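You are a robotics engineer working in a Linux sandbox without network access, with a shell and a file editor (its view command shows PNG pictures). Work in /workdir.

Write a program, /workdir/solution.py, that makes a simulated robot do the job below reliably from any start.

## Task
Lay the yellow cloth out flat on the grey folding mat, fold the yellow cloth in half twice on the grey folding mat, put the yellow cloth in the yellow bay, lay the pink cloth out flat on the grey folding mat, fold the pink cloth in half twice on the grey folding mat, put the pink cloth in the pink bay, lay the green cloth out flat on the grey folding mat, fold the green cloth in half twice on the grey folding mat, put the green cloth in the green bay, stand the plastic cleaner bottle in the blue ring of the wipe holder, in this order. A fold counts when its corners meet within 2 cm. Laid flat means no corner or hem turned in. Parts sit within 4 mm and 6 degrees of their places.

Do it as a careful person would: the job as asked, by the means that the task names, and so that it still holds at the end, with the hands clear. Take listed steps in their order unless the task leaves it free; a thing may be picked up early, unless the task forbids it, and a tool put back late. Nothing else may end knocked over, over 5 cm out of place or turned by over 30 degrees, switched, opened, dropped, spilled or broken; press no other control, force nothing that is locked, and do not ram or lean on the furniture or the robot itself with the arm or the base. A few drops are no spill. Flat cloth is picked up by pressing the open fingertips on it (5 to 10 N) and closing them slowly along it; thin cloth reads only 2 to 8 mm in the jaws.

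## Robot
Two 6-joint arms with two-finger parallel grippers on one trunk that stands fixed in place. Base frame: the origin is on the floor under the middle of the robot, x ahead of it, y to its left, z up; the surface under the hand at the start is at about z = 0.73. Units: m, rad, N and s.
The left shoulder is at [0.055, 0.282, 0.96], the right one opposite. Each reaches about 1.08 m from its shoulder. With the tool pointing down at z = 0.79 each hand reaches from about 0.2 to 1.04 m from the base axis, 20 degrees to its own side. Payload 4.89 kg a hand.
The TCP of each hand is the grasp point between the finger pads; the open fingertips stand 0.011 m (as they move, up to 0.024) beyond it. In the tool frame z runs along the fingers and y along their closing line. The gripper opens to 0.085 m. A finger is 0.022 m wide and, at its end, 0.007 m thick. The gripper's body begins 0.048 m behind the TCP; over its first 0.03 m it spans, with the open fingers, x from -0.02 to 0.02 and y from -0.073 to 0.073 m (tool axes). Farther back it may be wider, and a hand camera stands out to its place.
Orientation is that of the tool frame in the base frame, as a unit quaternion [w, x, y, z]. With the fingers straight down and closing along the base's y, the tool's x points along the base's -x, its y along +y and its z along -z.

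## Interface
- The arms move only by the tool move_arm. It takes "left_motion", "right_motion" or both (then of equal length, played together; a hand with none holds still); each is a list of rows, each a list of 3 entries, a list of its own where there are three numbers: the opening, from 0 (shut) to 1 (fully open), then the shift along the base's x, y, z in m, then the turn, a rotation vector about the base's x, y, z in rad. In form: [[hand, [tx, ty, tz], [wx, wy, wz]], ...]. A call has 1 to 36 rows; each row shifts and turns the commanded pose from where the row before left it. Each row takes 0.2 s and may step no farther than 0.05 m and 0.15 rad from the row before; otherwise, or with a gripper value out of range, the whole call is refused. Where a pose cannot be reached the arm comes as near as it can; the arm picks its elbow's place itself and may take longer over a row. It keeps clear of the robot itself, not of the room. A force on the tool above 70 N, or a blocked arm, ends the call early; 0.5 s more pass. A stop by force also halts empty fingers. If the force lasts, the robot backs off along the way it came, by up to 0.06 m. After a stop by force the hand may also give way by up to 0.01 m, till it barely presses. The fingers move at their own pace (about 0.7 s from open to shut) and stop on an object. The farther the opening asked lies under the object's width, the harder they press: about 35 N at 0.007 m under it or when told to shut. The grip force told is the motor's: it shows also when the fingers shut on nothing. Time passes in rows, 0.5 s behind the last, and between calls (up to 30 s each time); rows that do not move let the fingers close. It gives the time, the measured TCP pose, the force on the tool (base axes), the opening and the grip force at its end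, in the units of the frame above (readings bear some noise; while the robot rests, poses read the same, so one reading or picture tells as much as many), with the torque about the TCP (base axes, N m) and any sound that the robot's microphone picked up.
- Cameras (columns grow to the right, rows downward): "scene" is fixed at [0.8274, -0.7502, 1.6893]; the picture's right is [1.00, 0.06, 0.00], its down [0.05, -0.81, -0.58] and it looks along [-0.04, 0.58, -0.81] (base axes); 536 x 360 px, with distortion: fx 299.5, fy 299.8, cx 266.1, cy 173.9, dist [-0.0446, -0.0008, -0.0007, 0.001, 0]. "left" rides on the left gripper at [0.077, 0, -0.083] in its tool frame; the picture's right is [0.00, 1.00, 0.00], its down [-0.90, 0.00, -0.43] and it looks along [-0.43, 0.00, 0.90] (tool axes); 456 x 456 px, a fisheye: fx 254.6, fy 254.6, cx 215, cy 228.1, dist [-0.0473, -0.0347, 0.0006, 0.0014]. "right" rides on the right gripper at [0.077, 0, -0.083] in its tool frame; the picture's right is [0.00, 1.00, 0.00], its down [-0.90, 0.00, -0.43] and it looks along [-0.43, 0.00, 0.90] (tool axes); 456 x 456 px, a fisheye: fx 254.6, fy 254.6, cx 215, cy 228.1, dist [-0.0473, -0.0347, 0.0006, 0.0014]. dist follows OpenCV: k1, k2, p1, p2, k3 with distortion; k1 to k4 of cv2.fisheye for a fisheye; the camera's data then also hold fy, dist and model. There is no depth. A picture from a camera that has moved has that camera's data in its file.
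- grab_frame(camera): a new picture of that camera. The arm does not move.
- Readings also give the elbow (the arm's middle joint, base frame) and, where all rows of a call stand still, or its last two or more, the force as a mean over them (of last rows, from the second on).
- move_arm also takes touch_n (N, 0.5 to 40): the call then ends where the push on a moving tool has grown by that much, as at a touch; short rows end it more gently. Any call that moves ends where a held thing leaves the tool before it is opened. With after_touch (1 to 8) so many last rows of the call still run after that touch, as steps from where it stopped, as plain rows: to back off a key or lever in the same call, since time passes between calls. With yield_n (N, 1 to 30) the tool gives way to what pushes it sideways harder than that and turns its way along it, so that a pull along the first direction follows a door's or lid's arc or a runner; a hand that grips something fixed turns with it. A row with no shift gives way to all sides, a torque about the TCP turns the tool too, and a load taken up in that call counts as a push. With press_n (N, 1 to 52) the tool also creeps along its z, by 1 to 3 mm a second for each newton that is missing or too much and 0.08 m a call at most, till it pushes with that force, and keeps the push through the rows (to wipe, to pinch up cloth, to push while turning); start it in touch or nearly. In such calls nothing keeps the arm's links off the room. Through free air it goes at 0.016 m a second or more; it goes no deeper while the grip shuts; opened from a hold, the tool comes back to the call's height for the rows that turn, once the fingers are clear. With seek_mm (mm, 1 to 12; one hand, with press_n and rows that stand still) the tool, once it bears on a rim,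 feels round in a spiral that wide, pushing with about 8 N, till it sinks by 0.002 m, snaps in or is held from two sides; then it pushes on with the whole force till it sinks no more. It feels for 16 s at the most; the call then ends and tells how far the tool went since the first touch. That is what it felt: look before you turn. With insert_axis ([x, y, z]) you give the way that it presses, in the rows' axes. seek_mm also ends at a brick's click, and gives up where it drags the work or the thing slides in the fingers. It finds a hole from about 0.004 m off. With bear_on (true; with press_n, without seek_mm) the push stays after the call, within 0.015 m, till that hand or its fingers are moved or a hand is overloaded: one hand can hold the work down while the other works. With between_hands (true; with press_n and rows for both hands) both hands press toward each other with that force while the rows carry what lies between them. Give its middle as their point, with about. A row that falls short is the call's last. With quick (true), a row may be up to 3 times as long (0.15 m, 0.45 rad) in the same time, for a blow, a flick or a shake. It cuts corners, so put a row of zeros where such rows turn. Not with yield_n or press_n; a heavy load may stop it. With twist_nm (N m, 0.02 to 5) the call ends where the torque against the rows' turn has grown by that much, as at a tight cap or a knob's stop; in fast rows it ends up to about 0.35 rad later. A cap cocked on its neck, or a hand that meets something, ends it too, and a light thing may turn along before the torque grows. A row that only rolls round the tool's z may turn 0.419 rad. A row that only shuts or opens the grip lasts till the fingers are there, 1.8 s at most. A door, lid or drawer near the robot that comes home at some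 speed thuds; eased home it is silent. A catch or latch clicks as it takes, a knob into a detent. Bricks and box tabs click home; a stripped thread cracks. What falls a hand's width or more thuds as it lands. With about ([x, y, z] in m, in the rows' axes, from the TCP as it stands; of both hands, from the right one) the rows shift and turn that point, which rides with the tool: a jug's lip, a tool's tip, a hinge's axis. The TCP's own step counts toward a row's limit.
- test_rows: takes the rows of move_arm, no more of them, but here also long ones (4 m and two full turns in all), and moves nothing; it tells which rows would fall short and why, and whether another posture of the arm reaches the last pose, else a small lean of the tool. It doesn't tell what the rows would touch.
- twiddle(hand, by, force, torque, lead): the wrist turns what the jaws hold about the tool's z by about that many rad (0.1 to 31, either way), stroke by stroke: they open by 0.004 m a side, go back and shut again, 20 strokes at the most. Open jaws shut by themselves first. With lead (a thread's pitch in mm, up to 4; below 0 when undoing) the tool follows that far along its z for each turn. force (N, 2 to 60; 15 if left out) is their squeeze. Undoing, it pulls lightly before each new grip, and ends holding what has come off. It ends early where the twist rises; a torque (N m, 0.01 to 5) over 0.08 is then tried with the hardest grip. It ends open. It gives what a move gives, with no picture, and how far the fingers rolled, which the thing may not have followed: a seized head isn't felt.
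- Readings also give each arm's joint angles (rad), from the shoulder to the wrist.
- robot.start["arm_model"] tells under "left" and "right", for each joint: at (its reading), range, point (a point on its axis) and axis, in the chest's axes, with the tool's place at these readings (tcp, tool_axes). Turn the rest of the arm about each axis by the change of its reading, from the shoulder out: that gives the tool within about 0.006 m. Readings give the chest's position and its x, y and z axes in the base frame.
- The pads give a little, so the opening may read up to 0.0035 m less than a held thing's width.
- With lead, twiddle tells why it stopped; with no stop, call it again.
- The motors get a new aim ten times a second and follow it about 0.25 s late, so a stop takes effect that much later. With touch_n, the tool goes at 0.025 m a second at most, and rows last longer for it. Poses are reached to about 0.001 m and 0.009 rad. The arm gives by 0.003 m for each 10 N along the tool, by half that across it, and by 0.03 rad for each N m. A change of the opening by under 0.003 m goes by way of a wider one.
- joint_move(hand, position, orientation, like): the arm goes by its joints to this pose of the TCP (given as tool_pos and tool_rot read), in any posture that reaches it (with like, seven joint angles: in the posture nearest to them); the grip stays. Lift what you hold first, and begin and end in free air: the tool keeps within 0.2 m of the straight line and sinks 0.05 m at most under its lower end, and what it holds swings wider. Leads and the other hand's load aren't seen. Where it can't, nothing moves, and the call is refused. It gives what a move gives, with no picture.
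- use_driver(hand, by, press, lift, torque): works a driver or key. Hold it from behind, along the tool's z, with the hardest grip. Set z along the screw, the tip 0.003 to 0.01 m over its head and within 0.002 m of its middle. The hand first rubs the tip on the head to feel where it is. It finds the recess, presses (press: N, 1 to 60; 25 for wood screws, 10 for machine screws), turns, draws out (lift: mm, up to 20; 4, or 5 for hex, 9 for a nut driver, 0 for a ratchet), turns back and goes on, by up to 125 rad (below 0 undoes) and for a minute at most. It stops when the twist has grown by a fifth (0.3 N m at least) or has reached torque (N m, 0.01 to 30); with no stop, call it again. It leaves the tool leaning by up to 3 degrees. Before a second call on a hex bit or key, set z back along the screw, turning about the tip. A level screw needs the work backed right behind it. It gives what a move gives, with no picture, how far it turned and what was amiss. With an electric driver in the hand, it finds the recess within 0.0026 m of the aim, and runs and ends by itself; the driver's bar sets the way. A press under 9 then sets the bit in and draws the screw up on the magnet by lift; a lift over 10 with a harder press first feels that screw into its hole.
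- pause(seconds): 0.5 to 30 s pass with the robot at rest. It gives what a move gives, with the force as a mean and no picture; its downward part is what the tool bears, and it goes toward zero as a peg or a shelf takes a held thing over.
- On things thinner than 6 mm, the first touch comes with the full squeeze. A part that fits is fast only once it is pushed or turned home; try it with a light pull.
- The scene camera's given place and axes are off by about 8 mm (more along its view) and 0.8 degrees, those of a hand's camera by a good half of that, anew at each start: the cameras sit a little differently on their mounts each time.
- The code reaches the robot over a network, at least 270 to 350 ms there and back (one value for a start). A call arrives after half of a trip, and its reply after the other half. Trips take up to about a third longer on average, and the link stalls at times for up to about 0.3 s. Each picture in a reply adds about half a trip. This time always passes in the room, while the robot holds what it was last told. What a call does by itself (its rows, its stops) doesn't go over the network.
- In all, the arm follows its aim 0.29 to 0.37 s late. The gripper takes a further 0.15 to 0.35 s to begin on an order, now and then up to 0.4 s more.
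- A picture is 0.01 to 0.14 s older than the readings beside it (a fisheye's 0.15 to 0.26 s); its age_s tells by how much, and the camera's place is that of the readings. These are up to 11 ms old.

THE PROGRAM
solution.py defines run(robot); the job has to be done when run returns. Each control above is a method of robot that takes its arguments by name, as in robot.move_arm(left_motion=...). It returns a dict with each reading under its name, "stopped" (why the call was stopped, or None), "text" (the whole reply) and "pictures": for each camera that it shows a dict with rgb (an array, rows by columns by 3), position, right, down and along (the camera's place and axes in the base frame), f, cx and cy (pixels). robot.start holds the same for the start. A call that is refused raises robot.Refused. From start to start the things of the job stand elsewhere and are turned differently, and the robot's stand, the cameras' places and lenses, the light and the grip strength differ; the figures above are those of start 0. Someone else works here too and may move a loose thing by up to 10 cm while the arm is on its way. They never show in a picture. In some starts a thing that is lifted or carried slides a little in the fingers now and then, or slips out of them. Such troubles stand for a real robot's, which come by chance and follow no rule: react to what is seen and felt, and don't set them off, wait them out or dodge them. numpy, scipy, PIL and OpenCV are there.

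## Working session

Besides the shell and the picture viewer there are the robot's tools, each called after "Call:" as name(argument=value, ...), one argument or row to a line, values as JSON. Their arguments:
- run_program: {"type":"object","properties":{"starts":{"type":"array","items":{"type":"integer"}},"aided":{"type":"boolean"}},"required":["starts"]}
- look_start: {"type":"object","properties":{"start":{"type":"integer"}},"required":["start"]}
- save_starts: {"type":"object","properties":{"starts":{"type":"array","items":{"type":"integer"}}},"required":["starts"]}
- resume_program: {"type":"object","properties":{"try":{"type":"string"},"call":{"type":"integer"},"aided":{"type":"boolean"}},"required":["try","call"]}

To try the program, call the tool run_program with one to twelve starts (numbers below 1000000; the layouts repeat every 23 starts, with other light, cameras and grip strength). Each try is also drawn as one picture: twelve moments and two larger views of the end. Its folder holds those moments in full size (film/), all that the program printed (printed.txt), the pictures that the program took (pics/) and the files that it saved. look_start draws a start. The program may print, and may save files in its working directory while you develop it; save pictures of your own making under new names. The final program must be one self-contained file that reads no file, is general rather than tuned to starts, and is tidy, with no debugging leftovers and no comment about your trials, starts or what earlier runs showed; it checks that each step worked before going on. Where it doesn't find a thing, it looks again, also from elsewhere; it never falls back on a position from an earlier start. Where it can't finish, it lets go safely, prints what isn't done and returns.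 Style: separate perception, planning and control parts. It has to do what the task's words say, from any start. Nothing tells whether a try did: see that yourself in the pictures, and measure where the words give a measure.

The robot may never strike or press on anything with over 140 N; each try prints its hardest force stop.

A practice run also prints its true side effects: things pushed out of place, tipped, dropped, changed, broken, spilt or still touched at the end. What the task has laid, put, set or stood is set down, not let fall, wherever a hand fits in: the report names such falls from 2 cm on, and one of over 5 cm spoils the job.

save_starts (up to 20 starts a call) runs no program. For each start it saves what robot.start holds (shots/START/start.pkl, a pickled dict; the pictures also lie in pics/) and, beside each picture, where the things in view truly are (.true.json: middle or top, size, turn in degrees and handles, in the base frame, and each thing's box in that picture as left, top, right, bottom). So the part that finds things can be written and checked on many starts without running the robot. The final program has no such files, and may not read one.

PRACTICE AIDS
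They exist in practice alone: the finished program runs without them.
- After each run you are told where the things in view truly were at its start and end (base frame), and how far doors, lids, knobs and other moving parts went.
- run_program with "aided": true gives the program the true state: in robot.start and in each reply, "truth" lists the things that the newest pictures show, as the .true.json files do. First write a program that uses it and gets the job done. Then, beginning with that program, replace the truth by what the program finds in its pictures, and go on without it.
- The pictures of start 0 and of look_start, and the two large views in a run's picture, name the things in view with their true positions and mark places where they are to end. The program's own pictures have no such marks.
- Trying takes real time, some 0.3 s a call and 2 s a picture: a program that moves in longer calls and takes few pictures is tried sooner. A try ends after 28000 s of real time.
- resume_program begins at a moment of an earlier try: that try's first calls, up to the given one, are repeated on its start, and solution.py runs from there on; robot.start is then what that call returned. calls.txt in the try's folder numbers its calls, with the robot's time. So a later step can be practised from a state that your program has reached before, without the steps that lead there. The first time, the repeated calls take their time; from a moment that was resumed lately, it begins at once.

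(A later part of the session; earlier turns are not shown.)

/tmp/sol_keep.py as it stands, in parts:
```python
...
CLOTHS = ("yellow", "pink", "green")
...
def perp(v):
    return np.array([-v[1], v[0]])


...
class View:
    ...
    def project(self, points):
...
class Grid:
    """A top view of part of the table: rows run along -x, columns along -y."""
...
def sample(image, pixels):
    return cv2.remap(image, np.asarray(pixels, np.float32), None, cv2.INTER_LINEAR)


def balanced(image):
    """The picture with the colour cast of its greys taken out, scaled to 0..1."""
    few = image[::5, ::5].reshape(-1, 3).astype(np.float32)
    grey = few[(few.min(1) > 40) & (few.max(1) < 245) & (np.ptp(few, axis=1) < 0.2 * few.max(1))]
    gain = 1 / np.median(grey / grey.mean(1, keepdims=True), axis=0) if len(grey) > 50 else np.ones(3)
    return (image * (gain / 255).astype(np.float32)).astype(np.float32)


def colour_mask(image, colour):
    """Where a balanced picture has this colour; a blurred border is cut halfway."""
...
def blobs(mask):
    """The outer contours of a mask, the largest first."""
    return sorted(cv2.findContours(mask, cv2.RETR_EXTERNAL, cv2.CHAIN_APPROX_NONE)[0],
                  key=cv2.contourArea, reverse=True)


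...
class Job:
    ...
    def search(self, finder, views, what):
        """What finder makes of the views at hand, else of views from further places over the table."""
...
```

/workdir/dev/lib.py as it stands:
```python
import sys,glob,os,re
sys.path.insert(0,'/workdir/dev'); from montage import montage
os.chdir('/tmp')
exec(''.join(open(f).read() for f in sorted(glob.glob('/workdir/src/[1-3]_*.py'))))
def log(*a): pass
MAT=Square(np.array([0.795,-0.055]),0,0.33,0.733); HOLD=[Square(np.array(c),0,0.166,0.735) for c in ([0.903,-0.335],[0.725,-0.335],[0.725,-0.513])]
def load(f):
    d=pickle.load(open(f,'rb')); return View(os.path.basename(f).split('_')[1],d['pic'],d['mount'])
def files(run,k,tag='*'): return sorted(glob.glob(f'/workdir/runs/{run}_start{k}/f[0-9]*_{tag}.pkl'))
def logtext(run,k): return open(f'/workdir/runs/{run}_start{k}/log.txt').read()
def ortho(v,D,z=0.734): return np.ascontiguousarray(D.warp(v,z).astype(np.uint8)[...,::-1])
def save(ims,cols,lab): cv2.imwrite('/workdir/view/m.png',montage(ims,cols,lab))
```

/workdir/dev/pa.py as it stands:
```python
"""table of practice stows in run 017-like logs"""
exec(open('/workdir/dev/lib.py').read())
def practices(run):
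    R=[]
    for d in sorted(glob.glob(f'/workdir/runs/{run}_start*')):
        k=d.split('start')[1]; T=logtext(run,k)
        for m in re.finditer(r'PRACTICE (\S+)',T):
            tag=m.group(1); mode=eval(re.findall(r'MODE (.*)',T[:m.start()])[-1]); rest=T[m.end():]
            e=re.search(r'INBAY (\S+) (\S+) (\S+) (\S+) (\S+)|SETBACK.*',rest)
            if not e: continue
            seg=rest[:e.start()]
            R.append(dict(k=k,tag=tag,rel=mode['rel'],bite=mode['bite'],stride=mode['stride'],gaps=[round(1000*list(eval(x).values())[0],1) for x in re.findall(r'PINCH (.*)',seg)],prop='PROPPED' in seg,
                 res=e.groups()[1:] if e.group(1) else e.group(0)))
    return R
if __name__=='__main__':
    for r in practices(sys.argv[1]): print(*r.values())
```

```bash
cd /workdir && cat > /tmp/z.py <<'EOF'
exec(open('/workdir/dev/lib.py').read())
ims=[];lab=[]
def sharp(g,a=1.0): g=g.astype(np.float32); return np.clip(g+a*(g-cv2.GaussianBlur(g,(0,0),6)),0,255).astype(np.uint8)
for run,k,tags,c,i in (('017','75',['y1','y2','y3','y4','y13','y15'],[0.72,-0.135],1),('016','63',['y39','y40','y41','y42','y43','y44'],[0.72,0.05],0)):
  for t in tags:
    F=files(run,k,t)
    if not F: continue
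    D=Grid(c,0.09,0.0006); im=sharp(ortho(load(F[i]),D)); cv2.drawMarker(im,(150,150),(0,0,255),cv2.MARKER_CROSS,8); ims.append(im); lab.append(k+' '+t)
save(ims,6,lab)
EOF
python3 /tmp/z.py; awk '/SEE y39 /,/SEE y42 /' runs/016_start63/log.txt | grep -v "^look\|MODE\|FOLDS\|options" | cut -c1-150 | head -75
```

```text
SEE y39 area 0.0183 centre [0.7132, 0.0182] sides [0.1436, 0.1102, 0.149, 0.1541] gaps [0.012, 0.0029, 0.0018, 0.0238] stray 0.0159 skew 0.2567 yaw 0.
chosen T0.15 {'right': ([0.773, -0.028], -0.61)}
t 1128.3 real 3287 rows 14 {} []
     left [0.5998, 0.3811, 1.0117] err [-0.2, 1.1, 0.7] yaw 0.00 lean 0.00 F [0.4, -0.1, 0.4] gap 0.0849 0.0
     right [0.7724, -0.0284, 0.7583] err [-0.4, -0.7, 0.0] yaw -0.61 lean 0.00 F [0.9, -0.3, 1.3] gap 0.0374 0.1
t 1134.9 real 3308 rows 4 {'press_n': 9.0} []
     right [0.7732, -0.0281, 0.7591] err [0.4, -0.4, 0.8] yaw -0.61 lean 0.00 F [-0.3, -2.1, 8.3] gap 0.0035 3.7
t 1136.3 real 3312 rows 2 {} []
     right [0.7732, -0.0282, 0.7594] err [0.0, -0.1, -0.2] yaw -0.61 lean 0.00 F [0.1, -0.6, 3.3] gap 0.0028 3.6
PINCH {'right': 0.0028}
t 1139.3 real 3323 rows 10 {} []
     right [0.8955, -0.2217, 1.0965] err [-0.5, -0.2, -2.0] yaw -0.92 lean 0.15 F [0.1, -0.1, -0.6] gap 0.0028 3.1
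t 1142.7 real 3338 rows 12 {} []
     right [0.6761, 0.0735, 0.7607] err [-0.1, -0.2, 0.7] yaw -0.92 lean 0.00 F [2.9, -2.7, 5.9] gap 0.0025 35.2
t 1145.3 real 3348 rows 6 {'press_n': 5.0} []
     right [0.6833, 0.0631, 0.7586] err [-1.3, 0.6, 0.8] yaw -0.92 lean 0.00 F [0.0, 1.6, 1.6] gap 0.0423 0.3
t 1149.0 real 3353 rows 14 {} []
     left [0.8046, 0.0548, 0.9765] err [-0.2, -0.3, 0.5] yaw 0.00 lean 0.00 F [-0.4, 0.3, -0.5] gap 0.0849 0.1
     right [0.804, -0.1656, 0.9765] err [-0.8, -0.7, 0.5] yaw 0.00 lean 0.00 F [-0.6, 0.2, -0.1] gap 0.0847 0.1
SEE y40 area 0.0233 centre [0.7406, 0.0006] sides [0.2079, 0.1016, 0.216, 0.1446] gaps [0.0445, 0.0121, 0.0096, 0.0263] stray 0.0387 skew 0.1906 yaw -
chosen S0.09 {'left': ([0.681, 0.071], 1.94), 'right': ([0.805, -0.069], -1.33)}
t 1154.8 real 3361 rows 18 {} []
     left [0.6814, 0.0709, 0.7584] err [0.8, 0.1, 0.1] yaw -1.20 lean 0.00 F [1.1, -0.8, 1.8] gap 0.0379 0.5
     right [0.8053, -0.068, 0.7582] err [0.1, 1.1, -0.1] yaw 1.81 lean 0.00 F [-0.5, -0.1, -0.4] gap 0.0379 0.0
t 1157.2 real 3370 rows 4 {'press_n': 9.0} []
     left [0.6821, 0.0705, 0.7598] err [1.5, -0.3, 1.5] yaw -1.20 lean 0.00 F [3.0, 1.5, 10.1] gap 0.0074 34.6
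     right [0.806, -0.0691, 0.7585] err [0.8, -0.0, 0.2] yaw 1.81 lean 0.00 F [-2.5, 2.1, 9.8] gap 0.0022 34.4
t 1158.6 real 3377 rows 2 {} []
     left [0.6815, 0.0707, 0.7602] err [-0.6, 0.2, -0.1] yaw -1.20 lean 0.00 F [1.8, 1.5, 3.7] gap 0.007 34.4
     right [0.806, -0.0692, 0.7586] err [0.0, -0.1, -0.4] yaw 1.81 lean 0.01 F [0.6, 1.5, 3.4] gap 0.0022 34.7
PINCH {'left': 0.007, 'right': 0.0022}
t 1162.1 real 3392 rows 13 {} []
     left [0.9661, 0.0421, 0.9951] err [-1.1, 0.8, -2.6] yaw -1.86 lean 0.48 F [-0.2, -0.7, -0.1] gap 0.0037 34.6
     right [0.9692, -0.1503, 0.998] err [-0.7, -0.3, -1.5] yaw 1.16 lean 0.33 F [0.0, 0.5, 0.1] gap 0.0022 35.1
t 1164.2 real 3400 rows 2 {'touch_n': 2.0} ["stopped in row 1 (left hand): the force on the tool changed by as much as was asked; the commanded pose n
     left [0.9663, 0.0613, 0.9955] err [-1.0, -60.4, -2.0] yaw -1.86 lean 0.48 F [-0.3, -2.4, 0.6] gap 0.0037 34.9
     right [0.9696, -0.1699, 0.9975] err [-0.2, 60.5, -2.2] yaw 1.16 lean 0.33 F [-0.7, 2.0, -0.2] gap 0.0022 34.4
STRETCH 0.2273 0.0359
t 1167.2 real 3413 rows 10 {} []
     left [0.7141, 0.0556, 0.7651] err [1.2, -1.3, 5.1] yaw -1.86 lean 0.00 F [4.1, -1.4, 7.5] gap 0.0037 34.8
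     right [0.712, -0.1664, 0.7595] err [-0.6, -0.0, -0.5] yaw 1.16 lean 0.00 F [-0.3, 1.2, 0.8] gap 0.0022 34.4
t 1174.2 real 3446 rows 6 {'press_n': 5.0} []
     left [0.716, 0.0694, 0.7599] err [-0.9, -0.9, 2.2] yaw -1.86 lean 0.00 F [-0.6, -1.8, 0.4] gap 0.0419 0.3
     right [0.7064, -0.1793, 0.7567] err [-0.6, -0.1, -1.1] yaw 1.16 lean 0.00 F [0.0, 1.3, 1.7] gap 0.0418 0.2
t 1178.7 real 3452 rows 18 {} []
     left [0.8054, 0.0559, 0.9751] err [0.6, 0.8, -0.9] yaw 0.00 lean 0.00 F [-0.2, 0.8, 0.4] gap 0.0853 0.1
     right [0.8051, -0.1651, 0.976] err [0.3, -0.2, 0.0] yaw 0.00 lean 0.00 F [-0.3, -0.4, 0.4] gap 0.0853 0.0
SEE y41 area 0.0305 centre [0.737, -0.0445] sides [0.1563, 0.2118, 0.1949, 0.1523] gaps [0.0004, 0.0115, 0.0091, 0.001] stray 0.0102 skew 0.5161 yaw 0
chosen P2_0.17 {'left': ([0.831, -0.027], 0.97), 'right': ([0.701, -0.149], -2.57)}
t 1185.1 real 3461 rows 21 {} []
     left [0.8301, -0.0274, 0.7585] err [-0.8, -0.4, 0.2] yaw -2.17 lean 0.00 F [-0.3, -0.3, 1.4] gap 0.0378 0.1
     right [0.7017, -0.1493, 0.759] err [0.6, -0.3, 0.7] yaw 0.57 lean 0.00 F [-0.1, 0.1, 0.0] gap 0.0379 0.0
t 1191.7 real 3481 rows 4 {'press_n': 9.0} []
     left [0.8331, -0.0287, 0.7592] err [2.2, -1.7, 0.9] yaw -2.17 lean 0.00 F [2.9, -2.2, 8.0] gap 0.0085 26.1
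     right [0.7002, -0.1472, 0.7588] err [-0.9, 1.8, 0.5] yaw 0.57 lean 0.00 F [-2.2, 4.8, 9.5] gap 0.0033 9.2
t 1193.0 real 3486 rows 2 {} []
     left [0.8327, -0.0283, 0.7594] err [-0.4, 0.4, -0.3] yaw -2.18 lean 0.01 F [2.3, -0.9, 3.5] gap 0.0085 25.8
     right [0.7003, -0.1483, 0.7592] err [0.1, -1.1, -0.1] yaw 0.57 lean 0.01 F [-1.5, 1.0, 2.9] gap 0.0023 8.1
PINCH {'left': 0.0085, 'right': 0.0023}
t 1196.3 real 3498 rows 12 {} ['stopped in row 12 (left hand): the held thing left the tool; the commanded pose is now the measured one']
     left [0.6303, 0.0299, 0.9737] err [42.4, -4.6, -23.3] yaw -1.57 lean 0.00 F [0.8, -0.4, -0.4] gap 0.0001 28.5
     right [0.6071, -0.1503, 0.9761] err [19.5, -6.7, -20.9] yaw 1.57 lean 0.00 F [-0.3, 1.6, -1.9] gap 0.0023 8.7
SETBACK stopped in row 12 (left hand): the held thing left the tool; the commanded pose is now the measured one
t 1199.0 real 3506 rows 6 {} []
     left [0.631, 0.0295, 0.974] err [0.7, -0.4, 0.3] yaw -1.68 lean 0.01 F [0.0, 0.1, -0.2] gap 0.0301 0.0
     right [0.712, -0.1497, 0.9769] err [0.5, 0.8, 0.8] yaw 1.40 lean 0.01 F [0.7, -0.3, 0.0] gap 0.0023 8.0
t 1203.4 real 3518 rows 17 {} []
     left [0.6016, 0.3805, 1.0115] err [1.6, 0.5, 0.5] yaw 0.00 lean 0.00 F [0.1, -0.1, -0.1] gap 0.0852 0.0
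     right [0.7406, 0.1678, 1.077] err [0.3, 0.7, 0.7] yaw 1.40 lean 0.24 F [-0.5, -2.5, -7.0] gap 0.0023 8.5
t 1206.6 real 3529 rows 11 {} []
     right [0.7441, -0.1492, 0.7618] err [-0.5, 0.6, 1.8] yaw 1.40 lean 0.00 F [0.0, 0.3, 0.0] gap 0.0023 8.4
t 1211.4 real 3536 rows 19 {} []
     left [0.8037, 0.0546, 0.9751] err [-1.1, -0.5, -0.9] yaw 0.00 lean 0.00 F [1.1, 0.9, 0.2] gap 0.0852 0.1
     right [0.8045, -0.1658, 0.9769] err [-0.3, -0.9, 0.9] yaw 0.00 lean 0.00 F [0.0, -0.3, -0.2] gap 0.0852 0.1
SEE y42 area 0.0215 centre [0.7498, -0.0134] sides [0.2068, 0.1717, 0.1223, 0.1387] gaps [0.0007, 0.0131, 0.0073, 0.023] stray 0.0155 skew 0.6649 yaw 
```

View /workdir/view/m.png

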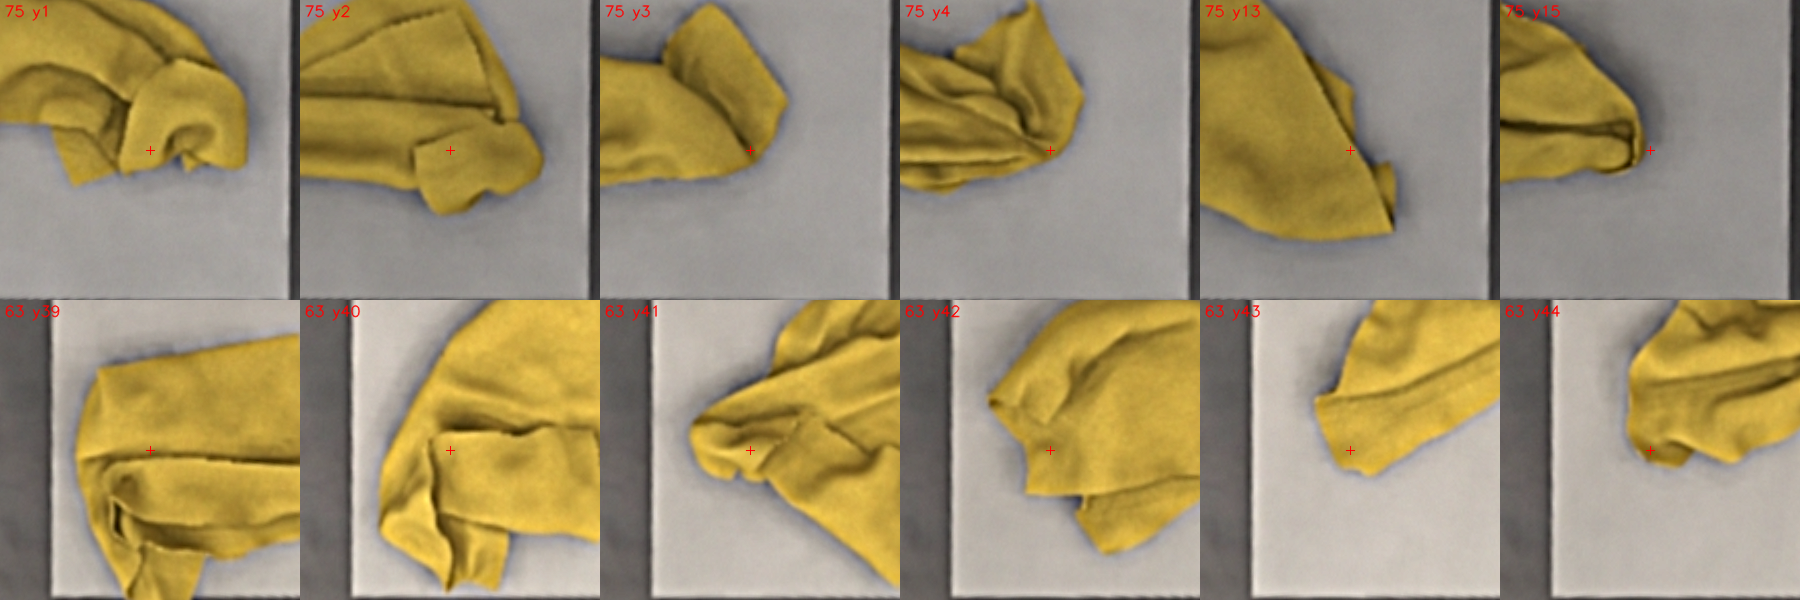

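```bash
cd /workdir && awk '/SEE y8 /,/SEE y11 /' runs/017_start74/log.txt | grep -v "^look\|MODE\|FOLDS" | cut -c1-190 | head -64; grep -n "chosen" runs/017_start74/log.txt | sed -n 15,60p | cut -c1-70 | paste - - -; python3 dev/seq.py 017 0.0013 6 '74:y(8|9|14|20|30|40|52|53|54|55|56|57)$'
```

```text
SEE y8 area 0.0171 centre [5.9901, -0.7469] sides [0.0528, 15.6268, 9.6618, 5.9659] gaps [0.0043, 0.0009, 15.236, 5.5742] stray 0.0183 skew 1.0 yaw 0.0146
options [('T', 0.15), ('T', 0.11), ('T', 0.1), ('C', 0.0), ('C', 0.0), ('C', 0.0)]
chosen T0.15 {'right': ([0.975, -0.732], 0.75)}
t 512.3 real 1293 rows 14 {} []
     left [0.5996, 0.3826, 1.0097] err [-0.4, 2.6, -1.3] yaw 0.00 lean 0.00 F [-0.2, 0.1, -0.5] gap 0.0849 0.0
     right [0.9667, -0.7393, 0.765] err [-1.0, -0.7, 4.2] yaw 0.75 lean 0.45 F [-1.2, 1.3, 9.3] gap 0.0384 0.8
t 518.8 real 1298 rows 4 {'press_n': 9.0} []
     right [0.9666, -0.7401, 0.7663] err [-1.1, -1.5, 5.5] yaw 0.75 lean 0.45 F [-2.2, 1.2, 10.8] gap 0.0003 0.8
t 520.1 real 1299 rows 2 {} []
     right [0.9666, -0.7401, 0.7663] err [0.0, 0.0, -0.5] yaw 0.75 lean 0.45 F [-1.0, 0.7, 4.1] gap 0.0 0.1
PINCH {'right': 0.0}
t 522.2 real 1301 rows 6 {} []
     right [0.9606, -0.7437, 0.7646] err [-0.5, 1.0, 3.8] yaw 0.75 lean 0.45 F [2.6, -0.5, 9.6] gap 0.0426 1.5
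t 524.7 real 1303 rows 4 {'press_n': 9.0} []
     right [0.9592, -0.7449, 0.7661] err [-1.9, -0.2, 5.3] yaw 0.75 lean 0.45 F [-3.3, -0.7, 9.3] gap 0.0001 31.4
t 526.0 real 1304 rows 2 {} []
     right [0.9591, -0.7448, 0.7661] err [-0.1, 0.1, -0.5] yaw 0.75 lean 0.45 F [0.7, -1.1, 4.3] gap 0.0001 31.5
PINCH {'right': 0.0001}
t 528.1 real 1305 rows 6 {} []
     right [0.9552, -0.75, 0.7642] err [0.7, 0.9, 3.4] yaw 0.75 lean 0.45 F [-1.6, 0.3, 10.8] gap 0.0467 2.3
SETBACK the fingers did not get hold of the cloth
t 531.0 real 1307 rows 7 {} []
     left [0.5999, 0.3816, 1.0098] err [0.3, -1.0, 0.1] yaw 0.00 lean 0.00 F [-1.0, 0.0, 0.3] gap 0.0296 0.1
     right [0.9537, -0.7493, 0.8977] err [0.3, 0.9, -2.8] yaw 0.75 lean 0.47 F [0.3, -0.8, -0.8] gap 0.0298 0.0
t 535.1 real 1309 rows 16 {} []
     left [0.8037, 0.0564, 0.9746] err [-1.2, 0.5, -1.4] yaw 0.00 lean 0.00 F [-0.5, 0.1, -0.4] gap 0.0851 0.0
     right [0.8063, -0.1616, 0.9747] err [1.4, 2.5, -1.3] yaw 0.00 lean 0.00 F [0.7, 0.6, 0.3] gap 0.0853 0.1
t 539.2 real 1315 rows 11 {} []
     left [0.6017, 0.3784, 1.011] err [1.7, -1.6, 0.0] yaw 0.00 lean 0.00 F [0.5, -0.8, -0.6] gap 0.0851 0.0
     right [0.7311, -0.4446, 0.973] err [-2.2, 0.0, -3.0] yaw 0.00 lean 0.00 F [-0.6, 0.0, 0.1] gap 0.0853 0.1
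t 541.8 real 1318 rows 6 {} []
     left [0.6001, 0.3816, 1.0119] err [0.1, 1.6, 0.9] yaw 0.00 lean 0.00 F [-0.8, 0.7, -0.2] gap 0.0851 0.1
     right [0.7355, -0.586, 0.9763] err [2.2, -1.4, 0.3] yaw 0.00 lean 0.00 F [0.2, 0.5, 0.7] gap 0.0853 0.3
SEE y9 area 0.0168 centre [0.8216, -0.7388] sides [0.051, 0.7998, 0.6826, 0.1191] gaps [0.0045, 0.0011, 0.4088, 0.0004] stray 0.0189 skew 0.9977 yaw -0.0
options [('T', 0.12), ('T', 0.09), ('T', 0.12), ('T', 0.11), ('C', 0.0), ('C', 0.0)]
chosen T0.12 {'right': ([0.921, -0.699], -0.87)}
t 545.4 real 1323 rows 11 {} []
     left [0.6016, 0.3796, 1.0111] err [1.6, -0.4, 0.1] yaw 0.00 lean 0.00 F [-0.5, -0.4, 0.0] gap 0.0851 0.1
     right [0.9216, -0.7003, 0.7624] err [0.9, -0.9, 4.1] yaw -0.87 lean 0.00 F [-2.3, -0.8, 8.1] gap 0.0385 1.6
t 547.7 real 1324 rows 4 {'press_n': 9.0} []
     right [0.9209, -0.6991, 0.7572] err [0.2, 0.3, -1.1] yaw -0.87 lean 0.00 F [0.1, 0.5, 0.0] gap 0.0 32.8
t 549.0 real 1325 rows 2 {} []
     right [0.9206, -0.6983, 0.7571] err [-0.3, 0.8, -0.6] yaw -0.86 lean 0.01 F [0.0, 0.4, 1.3] gap 0.0 32.8
PINCH {'right': 0.0}
t 551.1 real 1326 rows 6 {} []
     right [0.9156, -0.6911, 0.7589] err [0.8, 1.4, 0.6] yaw -0.87 lean 0.00 F [0.1, 0.3, 0.0] gap 0.0419 0.0
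t 554.4 real 1328 rows 4 {'press_n': 9.0} []
     right [0.9153, -0.691, 0.754] err [0.5, 1.5, -4.3] yaw -0.87 lean 0.00 F [-2.1, 1.2, 8.5] gap 0.0001 30.6
t 555.7 real 1329 rows 2 {} []
     right [0.9153, -0.6911, 0.7541] err [0.0, -0.1, -0.4] yaw -0.86 lean 0.00 F [-0.7, 0.7, 2.3] gap 0.0001 30.4
PINCH {'right': 0.0001}
t 557.8 real 1331 rows 6 {} []
     right [0.9107, -0.6859, 0.7556] err [1.7, -0.2, -2.7] yaw -0.87 lean 0.00 F [0.5, 0.9, 1.5] gap 0.0462 0.0
SETBACK the fingers did not get hold of the cloth
t 560.9 real 1332 rows 7 {} []
     left [0.602, 0.3793, 1.011] err [0.4, -0.3, -0.1] yaw 0.00 lean 0.00 F [-0.9, 0.5, 0.3] gap 0.0306 0.1
     right [0.9097, -0.6842, 0.899] err [0.7, 1.5, -4.0] yaw -0.87 lean 0.00 F [0.7, 0.8, -0.2] gap 0.0306 0.0
t 564.6 real 1335 rows 14 {} []
     left [0.8039, 0.0572, 0.9784] err [-1.0, 1.3, 2.4] yaw 0.00 lean 0.00 F [0.3, -0.1, 0.1] gap 0.0853 0.0
     right [0.8018, -0.1642, 0.9732] err [-3.1, -0.1, -2.8] yaw 0.00 lean 0.00 F [-0.7, 0.2, 1.0] gap 0.0852 0.1
t 568.7 real 1340 rows 11 {} []
     left [0.6003, 0.3779, 1.0059] err [0.3, -2.1, -5.1] yaw 0.00 lean 0.00 F [-0.3, 0.5, -0.5] gap 0.0853 0.2
     right [0.7354, -0.4468, 0.978] err [2.2, 0.5, 2.0] yaw 0.00 lean 0.00 F [0.1, -1.2, 0.9] gap 0.0852 0.1
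t 571.2 real 1344 rows 6 {} []
566:chosen T0.10 {'right': ([0.884, -0.755], -0.66)}	605:chosen T0.15 {'right': ([0.975, -0.732], 0.75)}	644:chosen T0.12 {'right': ([0.921, -0.699], -0.87)}
683:chosen T0.15 {'right': ([0.973, -0.731], 0.76)}	722:chosen T0.08 {'right': ([0.879, -0.749], -0.7)}	761:chosen T0.11 {'right': ([0.971, -0.718], -0.92)}
800:chosen T0.11 {'right': ([0.887, -0.758], -0.44)}	834:chosen T0.11 {'right': ([0.972, -0.719], -0.94)}	873:chosen T0.15 {'right': ([0.973, -0.731], 0.77)}
917:chosen T0.10 {'right': ([0.884, -0.754], -0.59)}	961:chosen C0.00 {'right': ([0.762, -0.739], 1.57)}	1005:chosen T0.11 {'right': ([0.971, -0.718], -0.95)}
1044:chosen T0.12 {'right': ([0.919, -0.699], -0.87)}	1083:chosen T0.12 {'right': ([0.919, -0.699], -0.88)}	1122:chosen T0.11 {'right': ([0.972, -0.719], -0.96)}
1161:chosen T0.15 {'right': ([0.975, -0.731], 0.77)}	1205:chosen T0.12 {'right': ([0.92, -0.7], -0.87)}	1244:chosen T0.15 {'right': ([0.973, -0.731], 0.76)}
1288:chosen T0.09 {'right': ([0.883, -0.753], -0.56)}	1332:chosen C0.00 {'right': ([0.759, -0.739], -0.8)}	1376:chosen T0.12 {'right': ([0.888, -0.761], -0.41)}
1415:chosen T0.12 {'right': ([0.921, -0.701], -0.89)}	1454:chosen T0.12 {'right': ([0.92, -0.705], -0.88)}	1493:chosen C0.00 {'right': ([0.761, -0.74], 0.0)}
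1522:chosen T0.08 {'right': ([0.875, -0.753], -0.63)}	1566:chosen C0.00 {'right': ([0.763, -0.738], 0.8)}	1610:chosen T0.09 {'right': ([0.882, -0.759], -0.54)}
1644:chosen C0.00 {'right': ([0.763, -0.739], 1.57)}	1683:chosen T0.12 {'right': ([0.92, -0.704], -0.87)}	1722:chosen T0.12 {'right': ([0.921, -0.702], -0.87)}
1761:chosen T0.15 {'right': ([0.975, -0.732], 0.77)}	1800:chosen T0.11 {'right': ([0.972, -0.719], -0.95)}	1839:chosen T0.15 {'right': ([0.974, -0.732], 0.75)}
1878:chosen T0.03 {'right': ([0.693, -0.478], 2.1)}	1902:chosen T0.08 {'right': ([0.791, -0.189], -3.13)}	1926:chosen S0.16 {'left': ([0.786, 0.174], 0.56), 'right': ([0.782, -
1959:chosen P1_0.44 {'left': ([0.738, -0.006], 2.32), 'right': ([0.857	1992:chosen K0.45 {'left': ([0.738, 0.064], 1.84), 'right': ([0.709, -	2025:chosen P1_0.56 {'left': ([0.814, 0.087], 1.86), 'right': ([0.897,
2061:chosen K0.27 {'left': ([0.735, 0.15], 1.55), 'right': ([0.7, 0.01		
```

View /workdir/view/m.png

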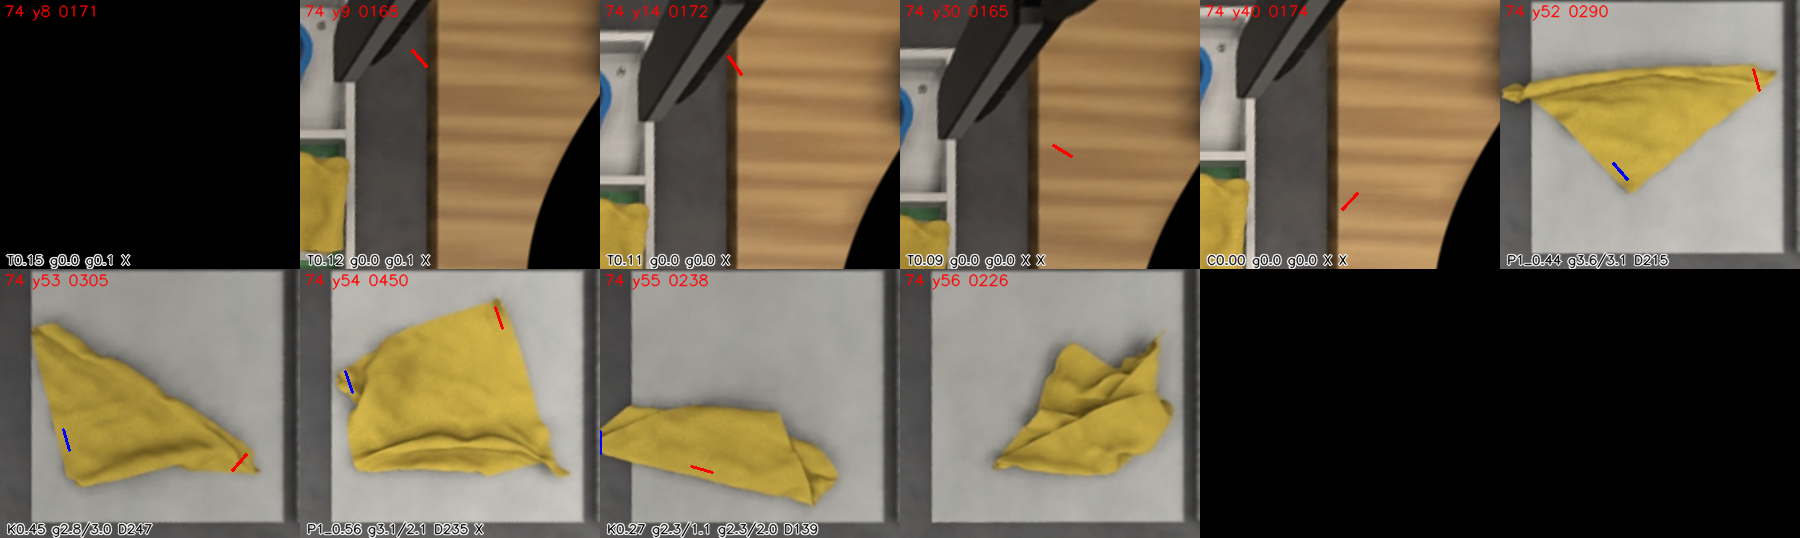

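```bash
cd /workdir && cat > dev/pv.py <<'EOF'
"""python3 dev/pv.py RUN S lo hi [l|m|c]: practice stow series; turned so that crease is up and the corners are lower left"""
exec(open('/workdir/dev/pa.py').read().split("if __name__")[0])
def sharp(g,a=1.2,s=4): g=g.astype(np.float32); return np.clip(g+a*(g-cv2.GaussianBlur(g,(0,0),s)),0,255).astype(np.uint8)
def frame(run,k,tag):
    m=re.search(rf'LOOSE {tag} (\[.*?\]) (\[.*?\]) (\[.*?\])',logtext(run,k)); cr,lo,c=(np.array(eval(x)) for x in m.groups())
    side=perp(cr)*np.sign(perp(cr)@lo); return c,cr,side
def canon(run,k,tag,kind,S,half=0.09):
    c,cr,side=frame(run,k,tag); F=files(run,k,kind+('bay' if 'x' in tag else 'mat')+tag)
    if not F: return np.zeros((S,S,3),np.uint8)
    v=load(F[0]); u=np.linspace(-half,half,S); xy=c-u[:,None,None]*cr-u[None,:,None]*side
    return np.ascontiguousarray(sample(v.rgb,v.project(np.dstack([xy,np.full((S,S),0.74 if 'x' in tag else 0.738)])))[...,::-1])
def series(run):
    S={}
    for r in practices(run): S.setdefault((r['k'],r['tag'].split('x')[0]),[]).append(r)
    return S
if __name__=='__main__':
    run,S=sys.argv[1],int(sys.argv[2]); ims=[];lab=[]; kind=sys.argv[5] if len(sys.argv)>5 else 'l'
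    for (k,base),R in list(series(run).items())[int(sys.argv[3]):int(sys.argv[4])]:
        ims.append(sharp(canon(run,k,base,kind,S))); lab.append(k+' '+base)
        for r in R: ims.append(sharp(canon(run,k,r['tag'],kind,S))); lab.append('%s %d %s g%s%s'%(r['rel'],1000*r['bite'],'slow' if r['stride']<0.03 else 'fast',r['gaps'][-1],' pr'*r['prop']))
        while len(ims)%4: ims.append(ims[0]*0); lab.append('')
    save(ims,4,lab)
EOF
python3 dev/pv.py 017 400 0 2
```

```text
(no output)
```

View /workdir/view/m.png

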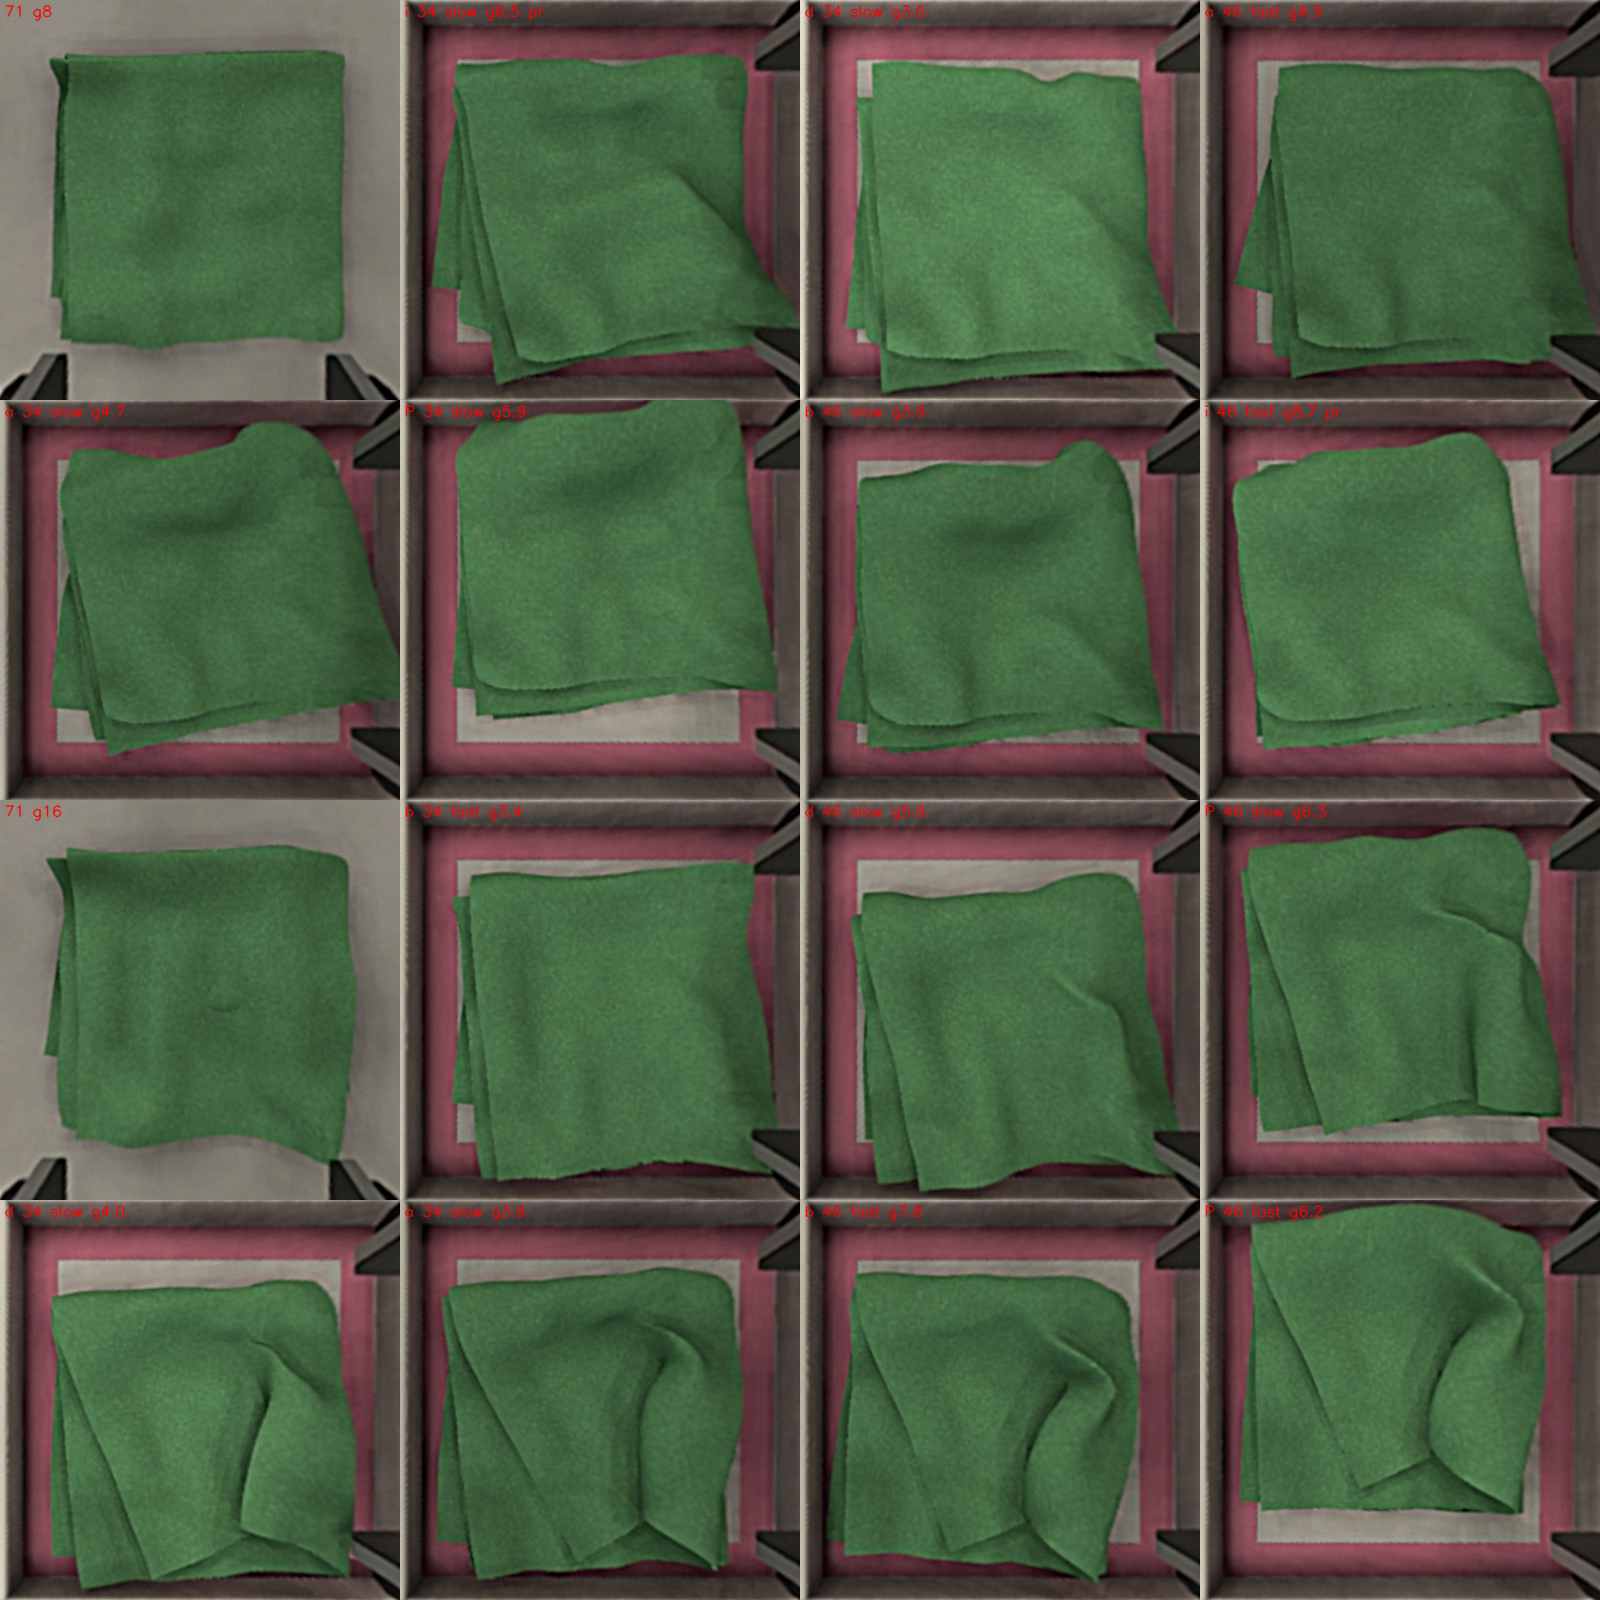

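```bash
cd /workdir && cat > /tmp/z.py <<'EOF'
exec(open('/workdir/dev/pv.py').read().split("if __name__=='__main__':\n    run,S")[0])
ims=[];lab=[]
for (k,base),R in series('017').items():
    ims.append(sharp(canon('017',k,base,'l',380,0.08),1.8)); lab.append(k+' '+base)
save(ims,5,lab)
EOF
python3 /tmp/z.py
```

```text
(no output)
```

View /workdir/view/m.png

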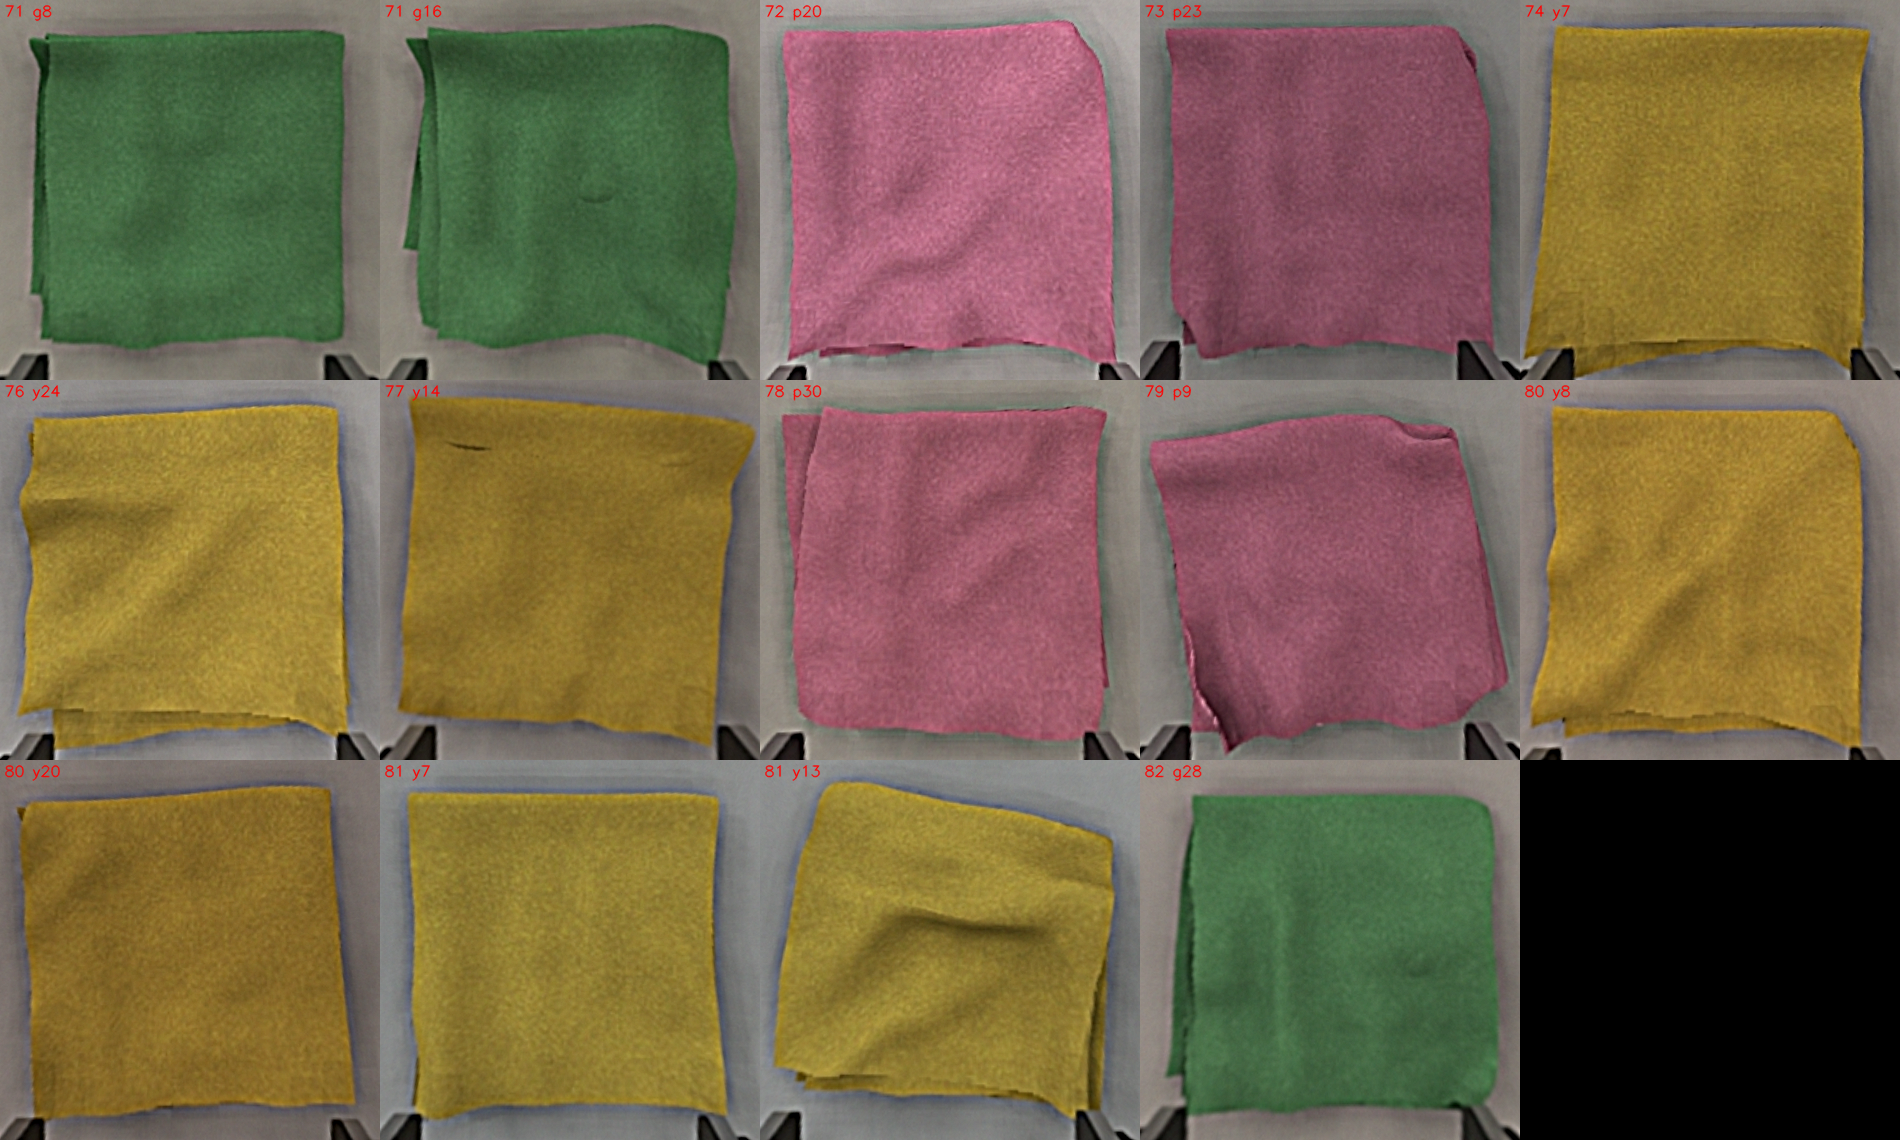

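```bash
cd /workdir && cat > /tmp/z.py <<'EOF'
exec(open('/workdir/dev/lib.py').read())
ims=[];lab=[]
def sharp(g,a=1.2,s=4): g=g.astype(np.float32); return np.clip(g+a*(g-cv2.GaussianBlur(g,(0,0),s)),0,255).astype(np.uint8)
for f in sorted(glob.glob('/workdir/runs/015_start*/f*_left_s[12]*x1.pkl')):
    v=load(f); k=f.split('start')[1][:2]; tag=f.split('_')[-1][:-4]; col={c[0]:c for c in CLOTHS}[tag[2]]
    m=colour_mask(balanced(v.rgb),col); b=blobs(cv2.morphologyEx(m,cv2.MORPH_OPEN,np.ones((9,9))))
    if not b: continue
    x,y,w,h=cv2.boundingRect(b[0]); c=(x+w/2,y+h/2); im=cv2.getRectSubPix(v.rgb,(200,200),c)
    ims.append(sharp(cv2.resize(im[::-1,::-1,::-1],(300,300),interpolation=cv2.INTER_CUBIC))); lab.append(k+' '+tag)
print(len(ims)); save(ims[:30],6,lab)
EOF
python3 /tmp/z.py; python3 - <<'EOF'
import json
d=json.load(open('/workdir/shots/0/pics/000_scene.true.json'))
print([t for t in d['things'] if 'cloth' in t['name']][0])
EOF
```

```text
36
{'name': 'yellow cloth', 'centre': [0.764, 0.237, 0.749], 'corners': [[0.835, 0.201, 0.754], [0.837, 0.264, 0.762], [0.718, 0.339, 0.739], [0.687, 0.171, 0.731]], 'top_z': 0.782, 'box': [246, 99, 283, 127]}
```

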